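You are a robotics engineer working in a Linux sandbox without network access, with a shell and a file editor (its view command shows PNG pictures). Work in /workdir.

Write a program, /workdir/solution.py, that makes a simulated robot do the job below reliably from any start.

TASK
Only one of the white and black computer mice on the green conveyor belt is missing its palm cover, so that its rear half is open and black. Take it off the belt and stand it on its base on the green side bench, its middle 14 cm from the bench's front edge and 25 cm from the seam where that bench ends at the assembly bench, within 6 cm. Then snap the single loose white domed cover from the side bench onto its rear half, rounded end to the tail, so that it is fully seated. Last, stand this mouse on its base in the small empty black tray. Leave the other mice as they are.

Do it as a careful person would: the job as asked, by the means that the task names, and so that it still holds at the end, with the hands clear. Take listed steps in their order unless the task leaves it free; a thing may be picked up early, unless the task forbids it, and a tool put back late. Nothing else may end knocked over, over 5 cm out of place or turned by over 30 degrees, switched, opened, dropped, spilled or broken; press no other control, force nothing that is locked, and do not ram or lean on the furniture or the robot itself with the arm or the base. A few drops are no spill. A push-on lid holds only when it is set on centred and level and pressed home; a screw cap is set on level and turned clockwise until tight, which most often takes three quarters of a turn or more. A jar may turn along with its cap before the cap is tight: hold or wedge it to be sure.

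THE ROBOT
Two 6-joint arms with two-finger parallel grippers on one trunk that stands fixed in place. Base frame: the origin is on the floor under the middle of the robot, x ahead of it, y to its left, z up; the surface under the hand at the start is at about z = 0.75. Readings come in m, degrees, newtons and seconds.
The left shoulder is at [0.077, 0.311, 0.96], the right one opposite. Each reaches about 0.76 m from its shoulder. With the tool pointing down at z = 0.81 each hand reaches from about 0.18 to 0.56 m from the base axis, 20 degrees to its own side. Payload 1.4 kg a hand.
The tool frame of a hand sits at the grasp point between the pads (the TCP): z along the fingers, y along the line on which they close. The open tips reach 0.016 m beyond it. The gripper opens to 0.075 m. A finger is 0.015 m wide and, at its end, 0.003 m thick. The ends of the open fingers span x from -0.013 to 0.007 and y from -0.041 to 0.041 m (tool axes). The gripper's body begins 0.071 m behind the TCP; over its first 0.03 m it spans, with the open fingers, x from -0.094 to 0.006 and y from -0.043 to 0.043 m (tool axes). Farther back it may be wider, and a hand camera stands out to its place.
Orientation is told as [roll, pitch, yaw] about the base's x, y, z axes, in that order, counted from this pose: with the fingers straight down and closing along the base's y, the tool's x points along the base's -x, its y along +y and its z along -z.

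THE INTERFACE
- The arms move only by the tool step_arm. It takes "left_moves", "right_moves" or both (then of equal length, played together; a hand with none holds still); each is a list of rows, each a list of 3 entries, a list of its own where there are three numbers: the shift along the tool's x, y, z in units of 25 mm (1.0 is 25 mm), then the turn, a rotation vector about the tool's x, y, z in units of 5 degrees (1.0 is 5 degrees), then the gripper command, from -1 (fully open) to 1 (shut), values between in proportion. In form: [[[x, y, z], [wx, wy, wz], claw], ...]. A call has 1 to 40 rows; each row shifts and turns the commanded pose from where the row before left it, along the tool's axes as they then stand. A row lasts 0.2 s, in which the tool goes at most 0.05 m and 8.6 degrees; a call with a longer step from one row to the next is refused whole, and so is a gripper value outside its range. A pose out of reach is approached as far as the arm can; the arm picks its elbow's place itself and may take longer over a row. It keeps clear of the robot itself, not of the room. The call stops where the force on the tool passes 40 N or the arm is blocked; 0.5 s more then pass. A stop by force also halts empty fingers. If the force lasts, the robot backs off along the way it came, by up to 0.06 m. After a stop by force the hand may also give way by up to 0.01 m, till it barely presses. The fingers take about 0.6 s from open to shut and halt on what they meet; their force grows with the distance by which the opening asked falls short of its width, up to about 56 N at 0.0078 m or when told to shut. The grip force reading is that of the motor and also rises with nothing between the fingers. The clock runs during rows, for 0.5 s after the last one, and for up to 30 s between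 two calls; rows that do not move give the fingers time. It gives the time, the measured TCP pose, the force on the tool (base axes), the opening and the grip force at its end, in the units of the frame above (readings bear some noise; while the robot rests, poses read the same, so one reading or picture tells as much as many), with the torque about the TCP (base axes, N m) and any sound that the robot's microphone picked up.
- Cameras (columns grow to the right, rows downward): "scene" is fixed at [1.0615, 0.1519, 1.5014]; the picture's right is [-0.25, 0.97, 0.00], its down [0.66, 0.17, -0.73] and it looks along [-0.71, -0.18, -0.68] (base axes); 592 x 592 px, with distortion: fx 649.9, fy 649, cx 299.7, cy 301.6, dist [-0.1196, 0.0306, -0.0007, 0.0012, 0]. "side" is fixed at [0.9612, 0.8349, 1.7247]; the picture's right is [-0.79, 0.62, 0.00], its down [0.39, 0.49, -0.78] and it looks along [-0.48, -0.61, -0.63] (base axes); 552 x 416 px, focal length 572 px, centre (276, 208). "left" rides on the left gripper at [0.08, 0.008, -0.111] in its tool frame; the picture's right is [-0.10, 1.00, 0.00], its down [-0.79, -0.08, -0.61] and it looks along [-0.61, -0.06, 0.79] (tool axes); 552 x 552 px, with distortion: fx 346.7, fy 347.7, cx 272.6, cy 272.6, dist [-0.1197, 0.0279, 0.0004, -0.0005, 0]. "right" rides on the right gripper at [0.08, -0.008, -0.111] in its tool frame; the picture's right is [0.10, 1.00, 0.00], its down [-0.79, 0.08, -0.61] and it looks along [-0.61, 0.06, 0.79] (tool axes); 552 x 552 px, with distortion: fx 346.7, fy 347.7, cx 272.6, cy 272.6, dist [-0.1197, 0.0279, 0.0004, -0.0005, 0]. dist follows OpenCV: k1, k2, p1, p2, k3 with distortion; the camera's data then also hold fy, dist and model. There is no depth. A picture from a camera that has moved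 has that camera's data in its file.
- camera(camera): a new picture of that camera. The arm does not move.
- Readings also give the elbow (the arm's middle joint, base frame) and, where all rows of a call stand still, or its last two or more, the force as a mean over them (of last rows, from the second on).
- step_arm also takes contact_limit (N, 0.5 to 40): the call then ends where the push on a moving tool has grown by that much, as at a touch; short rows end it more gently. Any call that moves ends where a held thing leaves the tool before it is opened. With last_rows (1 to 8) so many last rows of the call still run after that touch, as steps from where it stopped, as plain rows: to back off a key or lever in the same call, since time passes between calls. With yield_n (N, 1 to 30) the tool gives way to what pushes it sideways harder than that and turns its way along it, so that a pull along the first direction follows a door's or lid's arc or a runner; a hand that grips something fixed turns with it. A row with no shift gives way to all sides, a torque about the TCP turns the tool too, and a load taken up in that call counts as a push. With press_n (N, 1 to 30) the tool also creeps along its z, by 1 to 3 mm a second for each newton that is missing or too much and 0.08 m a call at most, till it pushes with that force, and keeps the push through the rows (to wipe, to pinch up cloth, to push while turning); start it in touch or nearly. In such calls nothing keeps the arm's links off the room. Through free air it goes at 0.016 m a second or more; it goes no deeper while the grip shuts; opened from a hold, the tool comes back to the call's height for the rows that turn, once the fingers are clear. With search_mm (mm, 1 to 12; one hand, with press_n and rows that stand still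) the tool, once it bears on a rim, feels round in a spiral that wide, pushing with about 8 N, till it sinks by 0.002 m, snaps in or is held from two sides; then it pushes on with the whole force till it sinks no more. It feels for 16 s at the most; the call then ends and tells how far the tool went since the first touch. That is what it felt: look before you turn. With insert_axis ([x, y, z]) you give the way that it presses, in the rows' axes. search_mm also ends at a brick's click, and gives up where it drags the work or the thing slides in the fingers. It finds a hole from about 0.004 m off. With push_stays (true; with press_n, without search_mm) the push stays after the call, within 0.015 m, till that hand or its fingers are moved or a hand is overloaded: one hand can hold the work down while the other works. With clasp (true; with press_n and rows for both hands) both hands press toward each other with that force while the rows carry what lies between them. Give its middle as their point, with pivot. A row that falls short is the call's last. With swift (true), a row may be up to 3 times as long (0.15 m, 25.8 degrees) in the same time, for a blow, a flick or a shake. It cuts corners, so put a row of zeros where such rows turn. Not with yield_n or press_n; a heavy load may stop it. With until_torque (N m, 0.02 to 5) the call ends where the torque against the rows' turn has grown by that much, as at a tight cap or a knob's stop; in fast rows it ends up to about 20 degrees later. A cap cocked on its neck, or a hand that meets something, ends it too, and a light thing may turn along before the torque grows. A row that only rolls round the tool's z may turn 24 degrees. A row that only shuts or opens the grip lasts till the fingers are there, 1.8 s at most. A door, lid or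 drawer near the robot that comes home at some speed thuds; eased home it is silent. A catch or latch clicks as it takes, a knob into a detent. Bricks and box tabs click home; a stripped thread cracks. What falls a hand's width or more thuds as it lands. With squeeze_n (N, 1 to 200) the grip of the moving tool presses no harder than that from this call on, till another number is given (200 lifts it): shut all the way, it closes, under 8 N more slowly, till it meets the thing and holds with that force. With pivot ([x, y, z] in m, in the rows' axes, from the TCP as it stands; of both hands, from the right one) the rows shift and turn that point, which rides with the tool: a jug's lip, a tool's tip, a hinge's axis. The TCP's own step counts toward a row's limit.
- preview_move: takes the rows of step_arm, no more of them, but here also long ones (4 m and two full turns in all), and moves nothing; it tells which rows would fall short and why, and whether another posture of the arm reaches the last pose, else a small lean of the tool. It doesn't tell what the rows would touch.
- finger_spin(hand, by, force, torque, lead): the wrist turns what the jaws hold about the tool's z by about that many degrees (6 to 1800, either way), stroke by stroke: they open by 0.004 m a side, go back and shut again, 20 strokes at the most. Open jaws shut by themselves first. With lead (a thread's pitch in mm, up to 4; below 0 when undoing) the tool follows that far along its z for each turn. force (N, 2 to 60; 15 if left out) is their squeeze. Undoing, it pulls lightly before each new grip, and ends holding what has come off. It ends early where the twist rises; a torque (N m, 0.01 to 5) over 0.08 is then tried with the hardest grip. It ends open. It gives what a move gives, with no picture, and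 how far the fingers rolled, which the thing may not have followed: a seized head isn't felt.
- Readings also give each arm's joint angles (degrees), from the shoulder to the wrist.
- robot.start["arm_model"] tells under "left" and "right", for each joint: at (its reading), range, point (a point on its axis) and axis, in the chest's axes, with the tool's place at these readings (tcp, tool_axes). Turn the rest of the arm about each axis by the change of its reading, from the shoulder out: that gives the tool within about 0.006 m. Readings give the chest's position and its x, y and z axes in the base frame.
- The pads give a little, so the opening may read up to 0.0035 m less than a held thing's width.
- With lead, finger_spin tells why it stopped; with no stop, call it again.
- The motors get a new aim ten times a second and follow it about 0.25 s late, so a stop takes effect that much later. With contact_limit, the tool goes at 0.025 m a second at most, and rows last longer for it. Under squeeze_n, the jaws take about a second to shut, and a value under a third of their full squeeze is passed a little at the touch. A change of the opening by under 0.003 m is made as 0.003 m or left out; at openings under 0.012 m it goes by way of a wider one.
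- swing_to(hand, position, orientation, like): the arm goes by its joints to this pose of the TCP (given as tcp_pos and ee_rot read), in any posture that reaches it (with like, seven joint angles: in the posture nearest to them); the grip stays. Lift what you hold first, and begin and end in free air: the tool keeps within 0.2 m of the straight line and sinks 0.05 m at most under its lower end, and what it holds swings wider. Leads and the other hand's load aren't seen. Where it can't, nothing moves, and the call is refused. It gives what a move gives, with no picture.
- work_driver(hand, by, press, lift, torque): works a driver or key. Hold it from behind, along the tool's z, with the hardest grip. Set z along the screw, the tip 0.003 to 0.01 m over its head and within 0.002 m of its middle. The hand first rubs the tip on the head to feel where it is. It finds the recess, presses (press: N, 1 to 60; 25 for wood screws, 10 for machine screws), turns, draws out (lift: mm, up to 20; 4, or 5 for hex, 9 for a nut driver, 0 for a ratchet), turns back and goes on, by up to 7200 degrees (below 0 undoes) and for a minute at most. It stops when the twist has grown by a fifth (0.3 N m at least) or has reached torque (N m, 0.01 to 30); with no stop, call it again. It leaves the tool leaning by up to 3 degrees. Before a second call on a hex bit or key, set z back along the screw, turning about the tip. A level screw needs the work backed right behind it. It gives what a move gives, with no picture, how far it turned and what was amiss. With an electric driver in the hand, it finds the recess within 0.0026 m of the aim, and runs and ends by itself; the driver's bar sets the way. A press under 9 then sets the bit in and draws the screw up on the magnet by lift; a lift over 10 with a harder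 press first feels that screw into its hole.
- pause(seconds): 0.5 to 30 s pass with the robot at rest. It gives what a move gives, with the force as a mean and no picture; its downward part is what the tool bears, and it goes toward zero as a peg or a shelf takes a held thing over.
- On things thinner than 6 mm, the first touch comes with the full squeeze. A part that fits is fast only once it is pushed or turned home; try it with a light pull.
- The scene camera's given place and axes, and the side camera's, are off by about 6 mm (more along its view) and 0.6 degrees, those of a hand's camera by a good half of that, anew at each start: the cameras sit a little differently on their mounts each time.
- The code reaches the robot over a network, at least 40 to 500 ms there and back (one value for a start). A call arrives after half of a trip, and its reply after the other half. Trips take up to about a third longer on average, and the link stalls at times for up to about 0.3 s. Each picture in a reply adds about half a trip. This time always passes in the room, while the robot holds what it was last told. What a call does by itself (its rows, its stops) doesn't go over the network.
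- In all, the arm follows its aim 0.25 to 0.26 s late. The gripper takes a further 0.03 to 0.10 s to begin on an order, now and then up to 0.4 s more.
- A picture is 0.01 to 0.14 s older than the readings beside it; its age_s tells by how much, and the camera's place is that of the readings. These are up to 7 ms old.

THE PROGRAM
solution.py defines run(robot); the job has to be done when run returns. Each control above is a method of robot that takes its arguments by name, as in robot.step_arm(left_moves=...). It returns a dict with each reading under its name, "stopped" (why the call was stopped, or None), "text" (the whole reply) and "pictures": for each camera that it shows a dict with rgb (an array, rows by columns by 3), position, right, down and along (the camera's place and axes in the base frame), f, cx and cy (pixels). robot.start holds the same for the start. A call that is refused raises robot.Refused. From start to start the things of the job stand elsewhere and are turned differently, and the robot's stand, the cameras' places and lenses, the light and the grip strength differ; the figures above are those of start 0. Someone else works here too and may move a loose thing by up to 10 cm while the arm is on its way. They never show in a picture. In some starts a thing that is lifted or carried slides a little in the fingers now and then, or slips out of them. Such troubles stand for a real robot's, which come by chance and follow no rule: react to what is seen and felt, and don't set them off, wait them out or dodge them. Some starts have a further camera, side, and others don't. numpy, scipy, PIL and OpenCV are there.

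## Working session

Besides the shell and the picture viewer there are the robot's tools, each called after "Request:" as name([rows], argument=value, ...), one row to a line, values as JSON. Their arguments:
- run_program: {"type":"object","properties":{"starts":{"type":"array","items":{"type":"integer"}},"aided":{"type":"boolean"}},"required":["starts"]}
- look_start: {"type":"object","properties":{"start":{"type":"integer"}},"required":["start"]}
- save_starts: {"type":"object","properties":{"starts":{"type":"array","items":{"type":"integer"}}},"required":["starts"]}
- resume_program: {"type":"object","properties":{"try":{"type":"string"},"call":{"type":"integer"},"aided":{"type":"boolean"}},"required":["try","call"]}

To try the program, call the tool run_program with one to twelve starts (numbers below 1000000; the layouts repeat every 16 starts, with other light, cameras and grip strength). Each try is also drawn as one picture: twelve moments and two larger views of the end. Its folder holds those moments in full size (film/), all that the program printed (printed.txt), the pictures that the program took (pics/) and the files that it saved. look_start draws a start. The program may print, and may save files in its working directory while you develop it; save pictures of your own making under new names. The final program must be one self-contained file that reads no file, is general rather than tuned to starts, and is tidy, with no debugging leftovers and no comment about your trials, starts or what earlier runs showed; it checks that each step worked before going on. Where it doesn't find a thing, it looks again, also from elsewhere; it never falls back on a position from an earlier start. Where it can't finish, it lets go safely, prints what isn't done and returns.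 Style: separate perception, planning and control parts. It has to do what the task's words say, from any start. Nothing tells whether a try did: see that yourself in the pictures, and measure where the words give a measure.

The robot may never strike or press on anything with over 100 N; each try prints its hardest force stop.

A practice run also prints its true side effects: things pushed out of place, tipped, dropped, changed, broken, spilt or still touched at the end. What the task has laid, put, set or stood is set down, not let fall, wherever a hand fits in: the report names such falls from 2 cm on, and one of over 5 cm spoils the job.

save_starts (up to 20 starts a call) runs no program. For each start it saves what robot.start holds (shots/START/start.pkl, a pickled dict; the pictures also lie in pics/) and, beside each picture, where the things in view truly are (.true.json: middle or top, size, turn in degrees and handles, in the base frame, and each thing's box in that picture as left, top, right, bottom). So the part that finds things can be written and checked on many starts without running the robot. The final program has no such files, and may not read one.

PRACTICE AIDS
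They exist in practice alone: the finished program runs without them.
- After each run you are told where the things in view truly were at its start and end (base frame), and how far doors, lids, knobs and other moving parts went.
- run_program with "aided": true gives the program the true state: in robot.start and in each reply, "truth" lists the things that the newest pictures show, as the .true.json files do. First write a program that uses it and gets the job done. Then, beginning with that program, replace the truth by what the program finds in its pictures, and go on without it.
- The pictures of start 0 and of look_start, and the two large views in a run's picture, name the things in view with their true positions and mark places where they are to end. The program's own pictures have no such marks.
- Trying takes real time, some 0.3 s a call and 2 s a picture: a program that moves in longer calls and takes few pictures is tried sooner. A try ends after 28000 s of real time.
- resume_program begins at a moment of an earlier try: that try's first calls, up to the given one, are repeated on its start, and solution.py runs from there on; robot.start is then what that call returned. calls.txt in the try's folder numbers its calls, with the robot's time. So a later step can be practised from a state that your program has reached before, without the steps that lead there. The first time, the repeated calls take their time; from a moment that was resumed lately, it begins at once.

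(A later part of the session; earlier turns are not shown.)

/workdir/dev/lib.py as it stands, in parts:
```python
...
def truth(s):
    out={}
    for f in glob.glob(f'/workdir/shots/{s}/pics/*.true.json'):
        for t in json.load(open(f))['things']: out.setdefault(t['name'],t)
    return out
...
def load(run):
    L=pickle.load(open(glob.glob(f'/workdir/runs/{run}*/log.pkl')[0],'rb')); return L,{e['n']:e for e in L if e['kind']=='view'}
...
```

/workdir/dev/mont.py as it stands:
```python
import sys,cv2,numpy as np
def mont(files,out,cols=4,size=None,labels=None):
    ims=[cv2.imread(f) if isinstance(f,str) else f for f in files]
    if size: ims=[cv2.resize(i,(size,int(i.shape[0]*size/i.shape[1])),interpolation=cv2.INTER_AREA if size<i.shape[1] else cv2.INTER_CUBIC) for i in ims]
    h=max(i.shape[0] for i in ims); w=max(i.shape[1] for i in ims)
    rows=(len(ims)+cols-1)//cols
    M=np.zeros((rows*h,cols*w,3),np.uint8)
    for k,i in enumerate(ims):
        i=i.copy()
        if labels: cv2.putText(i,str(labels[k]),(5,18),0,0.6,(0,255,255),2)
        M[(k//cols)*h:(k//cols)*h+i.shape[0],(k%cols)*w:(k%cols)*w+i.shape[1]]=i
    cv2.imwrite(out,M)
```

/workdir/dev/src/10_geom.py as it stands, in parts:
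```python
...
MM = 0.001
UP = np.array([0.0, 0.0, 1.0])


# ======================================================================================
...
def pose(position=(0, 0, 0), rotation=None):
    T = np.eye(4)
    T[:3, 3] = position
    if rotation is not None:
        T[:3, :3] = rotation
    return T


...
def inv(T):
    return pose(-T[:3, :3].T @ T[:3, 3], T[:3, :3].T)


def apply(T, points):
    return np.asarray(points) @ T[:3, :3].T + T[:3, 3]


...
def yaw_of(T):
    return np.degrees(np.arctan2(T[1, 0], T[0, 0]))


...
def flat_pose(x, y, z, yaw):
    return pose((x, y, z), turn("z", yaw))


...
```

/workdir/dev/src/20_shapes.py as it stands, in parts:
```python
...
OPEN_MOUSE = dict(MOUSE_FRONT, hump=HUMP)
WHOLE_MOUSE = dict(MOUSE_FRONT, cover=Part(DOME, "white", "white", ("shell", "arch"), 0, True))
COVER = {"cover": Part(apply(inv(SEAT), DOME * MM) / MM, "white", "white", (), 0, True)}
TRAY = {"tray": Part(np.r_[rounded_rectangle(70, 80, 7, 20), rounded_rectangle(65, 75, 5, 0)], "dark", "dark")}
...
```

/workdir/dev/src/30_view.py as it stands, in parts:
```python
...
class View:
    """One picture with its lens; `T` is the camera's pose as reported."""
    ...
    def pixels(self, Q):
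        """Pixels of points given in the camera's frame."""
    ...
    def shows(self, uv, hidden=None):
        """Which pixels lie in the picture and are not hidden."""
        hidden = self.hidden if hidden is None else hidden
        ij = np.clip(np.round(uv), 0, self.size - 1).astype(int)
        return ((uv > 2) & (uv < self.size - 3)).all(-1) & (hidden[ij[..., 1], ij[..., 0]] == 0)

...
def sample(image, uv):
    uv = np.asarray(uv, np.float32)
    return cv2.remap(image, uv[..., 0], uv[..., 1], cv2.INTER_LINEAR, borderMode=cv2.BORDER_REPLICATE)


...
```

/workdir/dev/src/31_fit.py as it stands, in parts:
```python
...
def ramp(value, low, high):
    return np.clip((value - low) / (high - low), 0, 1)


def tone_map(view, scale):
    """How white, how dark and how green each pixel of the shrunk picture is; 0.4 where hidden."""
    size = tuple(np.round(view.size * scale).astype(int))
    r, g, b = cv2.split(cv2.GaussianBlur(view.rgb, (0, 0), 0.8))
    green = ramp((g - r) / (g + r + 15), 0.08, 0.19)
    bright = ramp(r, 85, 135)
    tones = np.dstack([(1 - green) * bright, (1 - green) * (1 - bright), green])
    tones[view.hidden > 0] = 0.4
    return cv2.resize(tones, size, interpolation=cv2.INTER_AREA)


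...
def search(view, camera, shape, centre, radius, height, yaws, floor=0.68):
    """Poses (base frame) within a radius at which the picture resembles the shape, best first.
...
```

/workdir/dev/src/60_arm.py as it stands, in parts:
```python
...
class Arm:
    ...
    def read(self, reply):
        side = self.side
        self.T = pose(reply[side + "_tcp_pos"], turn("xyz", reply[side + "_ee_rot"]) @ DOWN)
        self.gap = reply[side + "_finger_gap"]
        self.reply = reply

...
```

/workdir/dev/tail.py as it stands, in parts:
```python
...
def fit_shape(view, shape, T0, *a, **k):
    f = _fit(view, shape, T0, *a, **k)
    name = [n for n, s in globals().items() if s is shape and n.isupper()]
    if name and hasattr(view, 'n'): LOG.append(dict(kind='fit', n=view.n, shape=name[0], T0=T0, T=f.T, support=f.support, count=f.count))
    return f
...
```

```bash
cd /workdir; cat runs/013_start4/out.txt | cut -c1-260 | tail -32; ls runs/013_start4 shots/16 shots/16/pics
```

```text
42 h 40 err [ 0.3  0.1  0.6  0.1  0.4 -0. ] thing moved [-1.3  2.6  0.2  0.2 -0.3  0.1] sag [ 0.   -0.03 -0.47  0.29  0.01  0.02]
44 h 12 err [-0.5 -0.6  0.6 -0.4  0.1 -0.1] thing moved [-1.3  0.7  0.6  0.1 -0.2 -0. ] sag [ 0.02 -0.19 -0.23  0.07 -0.04 -0.02]
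51 h 0 err [-0.5 -0.8 -0.5  0.1 -0.1  0. ] thing moved [ 0.5 -0.7  0.3 -0.   0.2  0.3] sag [ 0.01 -0.05 -0.21  0.11 -0.03 -0.04]
gap 0.0648 9.7
shut: moved [-0.  -0.2  0.4  0.   0.1 -0.9] ([0.34, -0.02, 0.762], -90.0, 9)
lift: moved [-0.  -0.1  0.3 -0.1 -0.2  0.1] ([0.339, -0.019, 0.808], -90.0, 8)
58 45 True True cover in seat [ 0.4 -3.6 43.7  0.3  0.1 -0.1] held [ -12.6   -0.4   21.3  122.8 -122.5   -8.8] ([0.388, 0.136, 0.822], -92.0, 1) ([0.349, 0.137, 0.769], -91.0, 0) [-4.9, 1.9, 0.0]
61 25 True True cover in seat [ 0.3 -1.6 25.8  0.6  0.2  0.1] held [ -12.6   -0.3   21.1  122.8 -122.6   -8.6] ([0.388, 0.136, 0.803], -91.0, 1) ([0.349, 0.137, 0.769], -91.0, 0) [-0.2, -0.8, 2.0]
63 12 True True cover in seat [ 0.6  0.4 13.6  1.1 -0.4 -0.2] held [ -12.7   -0.6   21.6  122.8 -122.7   -8.5] ([0.388, 0.136, 0.79], -91.0, 1) ([0.349, 0.137, 0.769], -91.0, 0) [-1.1, -0.2, 1.8]
65 6 True True cover in seat [-0.   0.2  6.5 -0.3 -0.3  0.1] held [ -12.4   -0.1   21.2  122.8 -122.7   -8.9] ([0.387, 0.136, 0.782], -91.0, 1) ([0.349, 0.137, 0.769], -91.0, 0) [-3.8, 1.7, -0.8]
67 3 True True cover in seat [-0.5  2.   3.4 -0.1  0.2  0.1] held [ -12.7   -0.2   21.2  122.7 -122.5   -8.5] ([0.389, 0.137, 0.779], -91.0, 0) ([0.349, 0.137, 0.769], -91.0, 0) [-0.2, 0.0, 1.9]
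set (array([ 0., 39.,  7.]), [0.76, 0.791], -1.0, 0, 0)
released (array([ 0., 38.,  7.]), [0.76, 0.791], -1.0, 0, 0)
up (array([ 0., 38.,  7.]), [0.76, 0.791], -1.0, 0, 0)
87 y 43 F 12 [-0.58, 0.38, 10.53] tool [ 0.2  1.1 -0.2 -0.4 -0.1  0. ] (array([ 0., 38.,  6.]), [0.76, 0.791], -1.0, 0, 0)
     after (array([ 0., 38.,  7.]), [0.76, 0.791], -1.0, 0, 0)
105 y 43 F 22 [0.14, 0.36, 19.13] tool [ 1.   2.6  0.8 -0.8  0.2  0.1] (array([ 0., 38.,  6.]), [0.758, 0.791], -1.0, 1, 0)
     after (array([ 0., 38.,  7.]), [0.76, 0.791], -1.0, 0, 0)
   ! 118 step_arm ['heard: snap']
119 y 43 F 32 [1.93, -1.22, 27.12] tool [ 2.4  2.   3.8 -0.9  0.6 -0.1] (array([ 0., 39.,  5.]), [0.759, 0.79], -1.0, 0, 0)
     after (array([ 0., 39.,  5.]), [0.759, 0.79], -1.0, 0, 0)
130 y 43 F 40 [3.61, -0.96, 33.06] tool [ 5.2  3.9  6.6 -1.3  1.2 -0.1] (array([ 0., 38.,  5.]), [0.759, 0.79], -1.0, 0, 0)
     after (array([ 0., 38.,  5.]), [0.759, 0.79], -1.0, 0, 0)
   ! 140 step_arm ['stops so far: 1', 'stopped in row 10 (left hand): the arm was blocked (hand on something outside); the commanded pose is now the measured one']
141 y 43 F 47 [0.74, -1.03, 38.12] tool [ 2.7 -0.  -1.8  0.1  0.6 -0.1] (array([ 0., 38.,  5.]), [0.759, 0.79], -1.0, 0, 0)
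   ! 142 step_arm ['stops so far: 1']
     after (array([ 0., 38.,  5.]), [0.759, 0.79], -1.0, 0, 0)
   ! 144 step_arm ['stops so far: 1']
   ! 145 step_arm ['stops so far: 1']
   ! 146 step_arm ['stops so far: 1']
   ! 147 step_arm ['stops so far: 1']
   ! 148 step_arm ['stops so far: 1']
runs/013_start4:
calls.txt
film
film.png
log.pkl
out.txt
pics
printed.txt
solution.py

shots/16:
pics
start.pkl

shots/16/pics:
000_left.json
000_left.png
000_left.true.json
000_right.json
000_right.png
000_right.true.json
000_scene.json
000_scene.png
000_scene.true.json
000_side.json
000_side.png
000_side.true.json
```

```bash
cd /workdir/dev; export OMP_NUM_THREADS=1 OPENBLAS_NUM_THREADS=1; cat > src/33_bench.py <<'E'


# ======================================================================================
# Perception: the side bench's front edge and its seam
# ======================================================================================

def plan_view(view, frame, xs, ys):
    """Brightness and greenness of the table on a grid in a frame that lies on it, and where that is in sight."""
    Q = apply(inv(view.T) @ frame, np.stack(np.broadcast_arrays(xs[:, None], ys[None, :], 0.0), -1))
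    uv = view.pixels(Q)
    r, g, b = cv2.split(sample(view.rgb, uv))
    return g, greenness(r, g), view.shows(uv) & (Q[..., 2] > 0.05)


def find_front_edge(view):
    """A frame on the edge where the green top begins, x pointing across the bench; None if it is not in sight."""
    xs, ys = np.arange(0.05, 0.45, 2 * MM), np.arange(-0.35, 0.35, 5 * MM)
    best = (0.2 / (5 * MM), None)
    for yaw in np.arange(-15, 15.1, 0.5):
        frame = flat_pose(0, 0, TABLE_HEIGHT, yaw)
        _, green, seen = plan_view(view, frame, xs, ys)
        rise = ((green[6:] - green[:-6]) * (seen[6:] & seen[:-6])).sum(1)
        rise = np.convolve(rise, [0.2] * 5, "same")
        if rise.max() > best[0]:
            best = (rise.max(), frame @ pose((xs[3 + rise.argmax()], 0, 0)))
    return best[1]


def find_seam(view, edge):
    """A point of the thin dark line that crosses the green top from its front edge, or None."""
    xs, ys = np.arange(-0.11, 0.11, 2 * MM), np.arange(-0.4, 0.2, 0.5 * MM)
    lines = []
    for yaw in np.arange(-7, 7.1, 0.35):
        frame = edge @ flat_pose(0.14, 0, 0, yaw)
        bright, green, seen = plan_view(view, frame, xs, ys)
        bright = np.log(cv2.blur(bright, (3, 5)) + 5)
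        plain = cv2.erode((seen & (cv2.blur(green, (11, 3)) > 0.6)).astype(np.uint8), np.ones((1, 25)))[:, 8:-8]
        dip = np.minimum(bright[:, :-16], bright[:, 16:]) - bright[:, 8:-8]
        depth = (np.clip(dip, -0.1, 0.1) * plain).sum(0) / np.maximum(plain.sum(0), 0.6 * len(xs))
        lines += [(depth[k], apply(frame, (0, ys[8 + k], 0))) for k in np.argsort(depth)[-30:]]
    depth, point = max(lines, key=lambda line: line[0])
    rival = max([d for d, p in lines if np.linalg.norm(p - point) > 0.02], default=0.0)
    return depth, rival, point
E
python - <<'E'
import re
p='/workdir/dev/src/31_fit.py'; s=open(p).read()
s=s.replace('''def tone_map(view, scale):''','''def greenness(r, g):
    return ramp((g - r) / (g + r + 15), 0.08, 0.19)


def tone_map(view, scale):''').replace("green = ramp((g - r) / (g + r + 15), 0.08, 0.19)","green = greenness(r, g)")
open(p,'w').write(s)
p='/workdir/dev/src/10_geom.py'; s=open(p).read()
s=s.replace("UP = np.array([0.0, 0.0, 1.0])\n","UP = np.array([0.0, 0.0, 1.0])\nTABLE_HEIGHT = 0.75\n")
open(p,'w').write(s)
E
cat > t5.py <<'E'
from lib import *
for s in range(36):
    S=pickle.load(open(f'../shots/{s}/start.pkl','rb')); bx,by=truth(s%16)['side bench']['top'][:2]; o=''; t0=time.time()
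    E={c:find_front_edge(View(S['pictures'][c])) for c in ('scene','side') if c in S['pictures']}
    for c,e in E.items(): o+=' %s %s'%(c,None if e is None else (round((apply(e,(0,by,0))[0]-bx+.14)*1000),round(yaw_of(e),1)))
    for c in ('scene','side','right'):
        if c in S['pictures']:
            d,r,p=find_seam(View(S['pictures'][c]),E['scene']); o+=' | %s %.3f %.3f %4d'%(c,d,r,(p[1]-by+.24)*1000)
    print(s,o,round(time.time()-t0,1))
E
python t5.py
```

```text
0  scene (21, np.float64(-0.5)) side (13, np.float64(0.5)) | scene 0.074 0.007   -4 | side 0.073 0.008    0 | right 0.100 0.002    8 3.8
1  scene (5, np.float64(-0.5)) side (1, np.float64(0.5)) | scene 0.027 0.004   -7 | side 0.041 0.005   -6 | right 0.100 0.002   -6 3.8
2  scene (-7, np.float64(-0.5)) side (1, np.float64(-0.5)) | scene 0.097 0.005    1 | side 0.032 0.012    1 | right 0.100 0.001   -6 3.5
3  scene (0, np.float64(0.0)) side (-4, np.float64(0.0)) | scene 0.078 0.007  -11 | side 0.086 0.004   -5 | right 0.100 0.004    1 3.8
4  scene (6, np.float64(0.0)) side (-2, np.float64(0.0)) | scene 0.084 0.003   -7 | side 0.087 0.005   -9 | right 0.100 0.002   11 4.3
5  scene (-5, np.float64(0.5)) side (7, np.float64(0.5)) | scene 0.096 0.002    4 | side 0.004 0.004 -163 | right 0.100 0.004   17 4.0
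6  scene (-6, np.float64(0.0)) side (3, np.float64(0.5)) | scene 0.085 0.004   -3 | side 0.076 0.005   -2 | right 0.080 0.004    5 4.3
7  scene (-1, np.float64(0.5)) side (7, np.float64(0.5)) | scene 0.089 0.008    0 | side 0.043 0.003   -5 | right 0.100 0.002   -9 3.5
8  scene (7, np.float64(0.5)) side (6, np.float64(0.0)) | scene 0.058 0.012    5 | side 0.007 0.007   -3 | right 0.100 0.008    8 3.6
9  scene (-19, np.float64(-0.5)) side (-3, np.float64(0.5)) | scene 0.024 0.007    6 | side 0.040 0.004   -4 | right 0.100 0.003   -1 3.5
10  scene (2, np.float64(0.0)) side (-11, np.float64(-1.0)) | scene 0.002 0.002 -104 | side 0.029 0.013   -4 | right 0.090 0.002   -4 3.7
11  scene (-24, np.float64(0.0)) side (-7, np.float64(0.5)) | scene 0.040 0.003  -18 | side 0.071 0.005   -1 | right 0.092 0.006    4 3.5
12  scene (4, np.float64(0.5)) side (-2, np.float64(-0.5)) | scene 0.012 0.007  -80 | side 0.086 0.009    1 | right 0.067 0.005    4 4.1
13  scene (10, np.float64(0.0)) side (-5, np.float64(0.5)) | scene 0.098 0.005   -2 | side 0.042 0.006   -1 | right 0.100 0.005    6 3.9
14  scene (8, np.float64(0.0)) side (-1, np.float64(0.5)) | scene 0.059 0.011    4 | side 0.011 0.011   -2 | right 0.100 0.003   13 3.7
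15  scene (11, np.float64(-0.5)) side (1, np.float64(0.5)) | scene 0.035 0.006   -7 | side 0.071 0.004   -5 | right 0.100 0.004   12 4.1
16  scene (-4, np.float64(0.0)) side (2, np.float64(0.0)) | scene 0.098 0.003  -25 | side 0.048 0.003  -11 | right 0.100 0.005    4 4.4
17  scene (11, np.float64(-0.5)) side (5, np.float64(-0.5)) | scene 0.077 0.006  -18 | side 0.018 0.008   -7 | right 0.100 0.004  -13 3.9
18  scene (0, np.float64(0.0)) side (10, np.float64(0.0)) | scene 0.073 0.010   -9 | side 0.100 0.010    2 | right 0.100 0.004   -4 4.1
19  scene (3, np.float64(0.5)) side (1, np.float64(0.5)) | scene 0.074 0.009    6 | side 0.096 0.004   -1 | right 0.100 0.003    1 3.8
20  scene (-8, np.float64(0.0)) side (-7, np.float64(0.5)) | scene 0.043 0.012   -5 | side 0.084 0.007   -3 | right 0.100 0.004   14 4.9
21  scene (3, np.float64(0.5)) side (-2, np.float64(0.0)) | scene 0.083 0.006    0 | side 0.026 0.013   -2 | right 0.100 0.003   24 4.7
22  scene (-3, np.float64(-0.5)) side (-2, np.float64(0.0)) | scene 0.089 0.011   -5 | side 0.032 0.003   -8 | right 0.074 0.004    2 5.2
23  scene (17, np.float64(-0.5)) side (-5, np.float64(0.5)) | scene 0.027 0.012  -12 | side 0.051 0.004    0 | right 0.100 0.005    0 4.7
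24  scene (-14, np.float64(0.0)) side (-6, np.float64(0.0)) | scene 0.084 0.006   -5 | side 0.073 0.007   -1 | right 0.061 0.004   10 4.3
25  scene (20, np.float64(0.0)) side (-4, np.float64(0.0)) | scene 0.042 0.012   -3 | side 0.043 0.002   -9 | right 0.100 0.004   -7 4.3
26  scene (-6, np.float64(0.0)) side (6, np.float64(0.0)) | scene 0.015 0.008   21 | side 0.020 0.003    3 | right 0.042 0.001   -3 4.6
27  scene (-18, np.float64(-1.0)) side (6, np.float64(0.0)) | scene 0.025 0.002  -10 | side 0.054 0.005   -8 | right 0.078 0.002    3 4.8
28  scene (2, np.float64(0.5)) side (4, np.float64(-0.5)) | scene 0.049 0.012   -5 | side 0.016 0.010    9 | right 0.067 0.004   12 4.2
29  scene (-10, np.float64(0.0)) side (-10, np.float64(0.0)) | scene 0.008 0.005  -21 | side 0.046 0.006   -8 | right 0.100 0.006    7 4.4
30  scene (0, np.float64(0.0)) side (12, np.float64(0.0)) | scene 0.046 0.006    4 | side 0.018 0.010    1 | right 0.100 0.003    7 4.5
31  scene (-16, np.float64(0.0)) side (7, np.float64(0.5)) | scene 0.067 0.017    2 | side 0.096 0.006   -8 | right 0.100 0.002   19 5.4
32  scene (3, np.float64(0.5)) side (-2, np.float64(0.0)) | scene 0.045 0.008    5 | side 0.014 0.008   -4 | right 0.100 0.004    5 4.1
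33  scene (8, np.float64(0.0)) side (-6, np.float64(0.0)) | scene 0.027 0.006  -10 | side 0.023 0.012    0 | right 0.100 0.002   -9 3.8
34  scene (15, np.float64(0.5)) side (-6, np.float64(1.0)) | scene 0.081 0.006    5 | side 0.013 0.011   86 | right 0.098 0.002   -3 4.0
35  scene (8, np.float64(0.0)) side (6, np.float64(0.0)) | scene 0.030 0.005  -13 | side 0.006 0.004 -165 | right 0.100 0.006    7 3.8
```

```bash
cd /workdir/dev; export OMP_NUM_THREADS=1 OPENBLAS_NUM_THREADS=1; cat > t6.py <<'E'
from lib import *
res=[]
for s in range(int(sys.argv[1]),36,2):
  S=pickle.load(open(f'../shots/{s}/start.pkl','rb')); T=truth(s); bx,by=T['side bench']['top'][:2]
  for cam in ('scene','side'):
    v=View(S['pictures'][cam])
    for name,shape,yaws,key in (('open',OPEN_MOUSE,range(0,360,15),'loose-covered mouse'),('whole',WHOLE_MOUSE,range(0,360,15),None),('cover',COVER,range(0,360,30),'white palm cover'),('tray',TRAY,range(0,180,15),'black tray')):
        t0=time.time(); H=search(v,v.T,shape,(.45,0.0),.52,.75,yaws,.62); dt=time.time()-t0
        for sc,h in H[:8]:
            f=fit_shape(v,shape,inv(v.T)@h,(.01,.01,15,10,10,.01),(4,3,2,2),1.5); W=v.T@f.T
            res.append(dict(s=s,cam=cam,name=name,score=sc,support=f.support,count=f.count,W=W,dt=dt))
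pickle.dump(res,open(f'sv{sys.argv[1]}.pkl','wb'))
E
(python t6.py 0 & python t6.py 1; wait); cat > t7.py <<'E'
from lib import *
R=pickle.load(open('sv0.pkl','rb'))+pickle.load(open('sv1.pkl','rb'))
import collections; D=collections.defaultdict(list)
for r in R:
    T=truth(r['s']%16); bx,by=T['side bench']['top'][:2]; p=r['W'][:2,3]
    places={'open':[T['loose-covered mouse']['centre'][:2]],'cover':[(bx,by-.15)],'tray':[T['black tray']['top'][:2]],'whole':[(bx+.26,by+.22),(bx+.248,by-.093),(bx+.25,by+.585)]}
    at=min((np.linalg.norm(p-q),k) for k,v in places.items() for q in v)
    at=at[1] if at[0]<.07 else 'none'
    D[r['cam'],r['name'],at].append((r['score'],r['support'],r['count'],r['s'],p))
for k in sorted(D):
    v=D[k]; a=np.array([x[:3] for x in v]); print(k,len(v),'score',np.percentile(a[:,0],[0,10,50,90,100]),'sup',np.percentile(a[:,1],[0,10,50,90,100]),'n',a[:,2].min())
    if k[2]=='none': print('     ',[(x[3],round(x[0],2),round(x[1],2),tuple(x[4].round(2).tolist())) for x in sorted(v,key=lambda x:-x[0]-x[1])[:5]])
print(np.mean([r['dt'] for r in R]))
E
python t7.py
```

```text
('scene', 'cover', 'cover') 35 score [0.87 0.92 0.93 0.95 0.95] sup [0.96 0.99 1.   1.   1.  ] n 49.0
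('scene', 'cover', 'none') 84 score [0.66 0.69 0.73 0.79 0.8 ] sup [0.19 0.33 0.44 0.59 0.75] n 52.0
      [(12, 0.71, 0.75, (0.52, -0.16)), (25, 0.78, 0.65, (0.54, -0.13)), (18, 0.8, 0.62, (0.53, -0.13)), (9, 0.76, 0.64, (0.52, 0.06)), (13, 0.79, 0.61, (0.53, -0.17))]
('scene', 'cover', 'open') 35 score [0.72 0.73 0.76 0.77 0.78] sup [0.33 0.41 0.5  0.58 0.62] n 58.0
('scene', 'cover', 'whole') 134 score [0.65 0.74 0.78 0.82 0.87] sup [0.28 0.48 0.64 0.99 1.  ] n 51.0
('scene', 'open', 'cover') 40 score [0.62 0.63 0.64 0.64 0.68] sup [0.14 0.17 0.22 0.28 0.34] n 72.0
('scene', 'open', 'none') 89 score [0.62 0.63 0.66 0.69 0.7 ] sup [0.12 0.19 0.3  0.41 0.47] n 61.0
      [(27, 0.69, 0.47, (0.16, 0.09)), (9, 0.69, 0.46, (0.15, -0.05)), (18, 0.69, 0.45, (0.18, -0.05)), (35, 0.69, 0.43, (0.18, -0.07)), (25, 0.68, 0.44, (0.2, -0.07))]
('scene', 'open', 'open') 36 score [0.76 0.81 0.87 0.89 0.9 ] sup [0.65 0.82 0.97 0.99 1.  ] n 87.0
('scene', 'open', 'tray') 5 score [0.65 0.65 0.67 0.7  0.71] sup [0.15 0.17 0.36 0.43 0.45] n 67.0
('scene', 'open', 'whole') 68 score [0.62 0.64 0.65 0.68 0.7 ] sup [0.18 0.32 0.72 0.85 0.92] n 82.0
('scene', 'tray', 'none') 36 score [0.62 0.62 0.63 0.65 0.67] sup [0.11 0.16 0.33 0.42 0.67] n 117.0
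      [(33, 0.64, 0.67, (0.09, -0.01)), (0, 0.63, 0.61, (0.14, 0.02)), (14, 0.63, 0.44, (0.13, 0.02)), (15, 0.63, 0.43, (0.13, -0.02)), (9, 0.64, 0.41, (0.11, 0.02))]
('scene', 'tray', 'open') 8 score [0.62 0.62 0.63 0.64 0.65] sup [0.   0.03 0.07 0.19 0.21] n 182.0
('scene', 'tray', 'tray') 68 score [0.62 0.63 0.77 0.94 0.95] sup [0.05 0.1  0.51 0.96 1.  ] n 125.0
('scene', 'whole', 'none') 139 score [0.62 0.63 0.64 0.67 0.71] sup [0.12 0.25 0.35 0.45 0.59] n 65.0
      [(23, 0.69, 0.59, (0.32, 0.36)), (8, 0.65, 0.56, (0.32, 0.38)), (31, 0.65, 0.55, (0.29, 0.42)), (29, 0.66, 0.53, (0.58, -0.26)), (23, 0.67, 0.51, (0.48, 0.39))]
('scene', 'whole', 'open') 10 score [0.62 0.63 0.64 0.66 0.66] sup [0.42 0.45 0.75 0.86 0.88] n 123.0
('scene', 'whole', 'whole') 71 score [0.63 0.76 0.8  0.84 0.89] sup [0.29 0.86 0.97 0.99 1.  ] n 80.0
('side', 'cover', 'cover') 33 score [0.86 0.91 0.94 0.95 0.95] sup [0.69 1.   1.   1.   1.  ] n 37.0
('side', 'cover', 'none') 97 score [0.66 0.69 0.73 0.78 0.8 ] sup [0.09 0.33 0.49 0.64 0.82] n 38.0
      [(7, 0.76, 0.82, (0.65, -0.27)), (23, 0.77, 0.75, (0.64, -0.27)), (1, 0.74, 0.71, (0.6, -0.23)), (20, 0.75, 0.69, (0.6, -0.2)), (9, 0.78, 0.66, (0.51, -0.12))]
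('side', 'cover', 'open') 34 score [0.72 0.74 0.76 0.79 0.79] sup [0.38 0.44 0.56 0.62 0.68] n 41.0
('side', 'cover', 'whole') 124 score [0.7  0.74 0.78 0.81 0.84] sup [0.42 0.5  0.7  1.   1.  ] n 39.0
('side', 'open', 'cover') 38 score [0.62 0.63 0.64 0.65 0.68] sup [0.15 0.19 0.26 0.34 0.43] n 48.0
('side', 'open', 'none') 94 score [0.62 0.63 0.66 0.69 0.73] sup [0.09 0.21 0.32 0.43 0.48] n 45.0
      [(30, 0.69, 0.47, (0.18, -0.11)), (32, 0.68, 0.47, (0.17, -0.09)), (30, 0.69, 0.46, (0.19, 0.05)), (8, 0.67, 0.48, (0.18, 0.1)), (35, 0.66, 0.47, (0.18, -0.05))]
('side', 'open', 'open') 36 score [0.77 0.81 0.85 0.89 0.91] sup [0.83 0.93 0.98 1.   1.  ] n 61.0
('side', 'open', 'tray') 5 score [0.62 0.62 0.64 0.69 0.7 ] sup [0.26 0.28 0.34 0.43 0.46] n 41.0
('side', 'open', 'whole') 63 score [0.62 0.63 0.66 0.68 0.69] sup [0.26 0.39 0.7  0.91 1.  ] n 61.0
('side', 'tray', 'none') 32 score [0.62 0.62 0.63 0.68 0.75] sup [0.07 0.19 0.34 0.46 0.6 ] n 92.0
      [(28, 0.63, 0.6, (0.08, -0.05)), (7, 0.75, 0.45, (0.41, -0.51)), (10, 0.63, 0.47, (0.16, -0.04)), (34, 0.65, 0.46, (0.12, -0.01)), (29, 0.64, 0.45, (0.11, -0.0))]
('side', 'tray', 'open') 7 score [0.62 0.63 0.63 0.64 0.65] sup [0.   0.03 0.06 0.18 0.21] n 117.0
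('side', 'tray', 'tray') 73 score [0.62 0.64 0.73 0.94 0.97] sup [0.04 0.12 0.44 0.98 1.  ] n 102.0
('side', 'whole', 'cover') 2 score [0.63 0.63 0.63 0.64 0.64] sup [0.41 0.41 0.43 0.45 0.46] n 74.0
('side', 'whole', 'none') 129 score [0.62 0.63 0.65 0.68 0.71] sup [0.08 0.24 0.39 0.53 0.62] n 47.0
      [(35, 0.68, 0.62, (0.31, 0.37)), (4, 0.68, 0.62, (0.3, 0.42)), (35, 0.69, 0.58, (0.47, 0.39)), (0, 0.65, 0.6, (0.6, -0.24)), (4, 0.67, 0.57, (0.46, 0.44))]
('side', 'whole', 'open') 13 score [0.62 0.62 0.64 0.68 0.68] sup [0.31 0.39 0.47 0.71 0.78] n 71.0
('side', 'whole', 'whole') 66 score [0.64 0.76 0.8  0.83 0.86] sup [0.62 0.91 0.99 1.   1.  ] n 56.0
2.4439551381158156
```

```bash
cd /workdir/dev; ls src; cat src/33_bench.py | tail -20; tail -12 src/31_fit.py
```

```text
10_geom.py
20_shapes.py
30_view.py
31_fit.py
32_locate.py
33_bench.py
40_kin.py
41_plan.py
60_arm.py
        if rise.max() > best[0]:
            best = (rise.max(), frame @ pose((xs[3 + rise.argmax()], 0, 0)))
    return best[1]


def find_seam(view, edge):
    """A point of the thin dark line that crosses the green top from its front edge, or None."""
    xs, ys = np.arange(-0.11, 0.11, 2 * MM), np.arange(-0.4, 0.2, 0.5 * MM)
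    lines = []
    for yaw in np.arange(-7, 7.1, 0.35):
        frame = edge @ flat_pose(0.14, 0, 0, yaw)
        bright, green, seen = plan_view(view, frame, xs, ys)
        bright = np.log(cv2.blur(bright, (3, 5)) + 5)
        plain = cv2.erode((seen & (cv2.blur(green, (11, 3)) > 0.6)).astype(np.uint8), np.ones((1, 25)))[:, 8:-8]
        dip = np.minimum(bright[:, :-16], bright[:, 16:]) - bright[:, 8:-8]
        depth = (np.clip(dip, -0.1, 0.1) * plain).sum(0) / np.maximum(plain.sum(0), 0.6 * len(xs))
        lines += [(depth[k], apply(frame, (0, ys[8 + k], 0))) for k in np.argsort(depth)[-30:]]
    depth, point = max(lines, key=lambda line: line[0])
    rival = max([d for d, p in lines if np.linalg.norm(p - point) > 0.02], default=0.0)
    return depth, rival, point
            ray = camera[:3, :3] @ view.rays(uv + (np.array(at) - slide) / scale)[0]
            if score > floor and ray[2] < -0.05:
                place = camera[:3, 3] + ray * (height - camera[2, 3]) / ray[2]
                if np.linalg.norm(place - centre) < radius:
                    hits.append((score, flat_pose(*place, yaw)))
    best = []
    for score, T in sorted(hits, key=lambda hit: -hit[0]):
        if all(np.linalg.norm(T[:3, 3] - other[:3, 3]) > 0.045 for _, other in best):
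            best.append((score, T))
    return best
```

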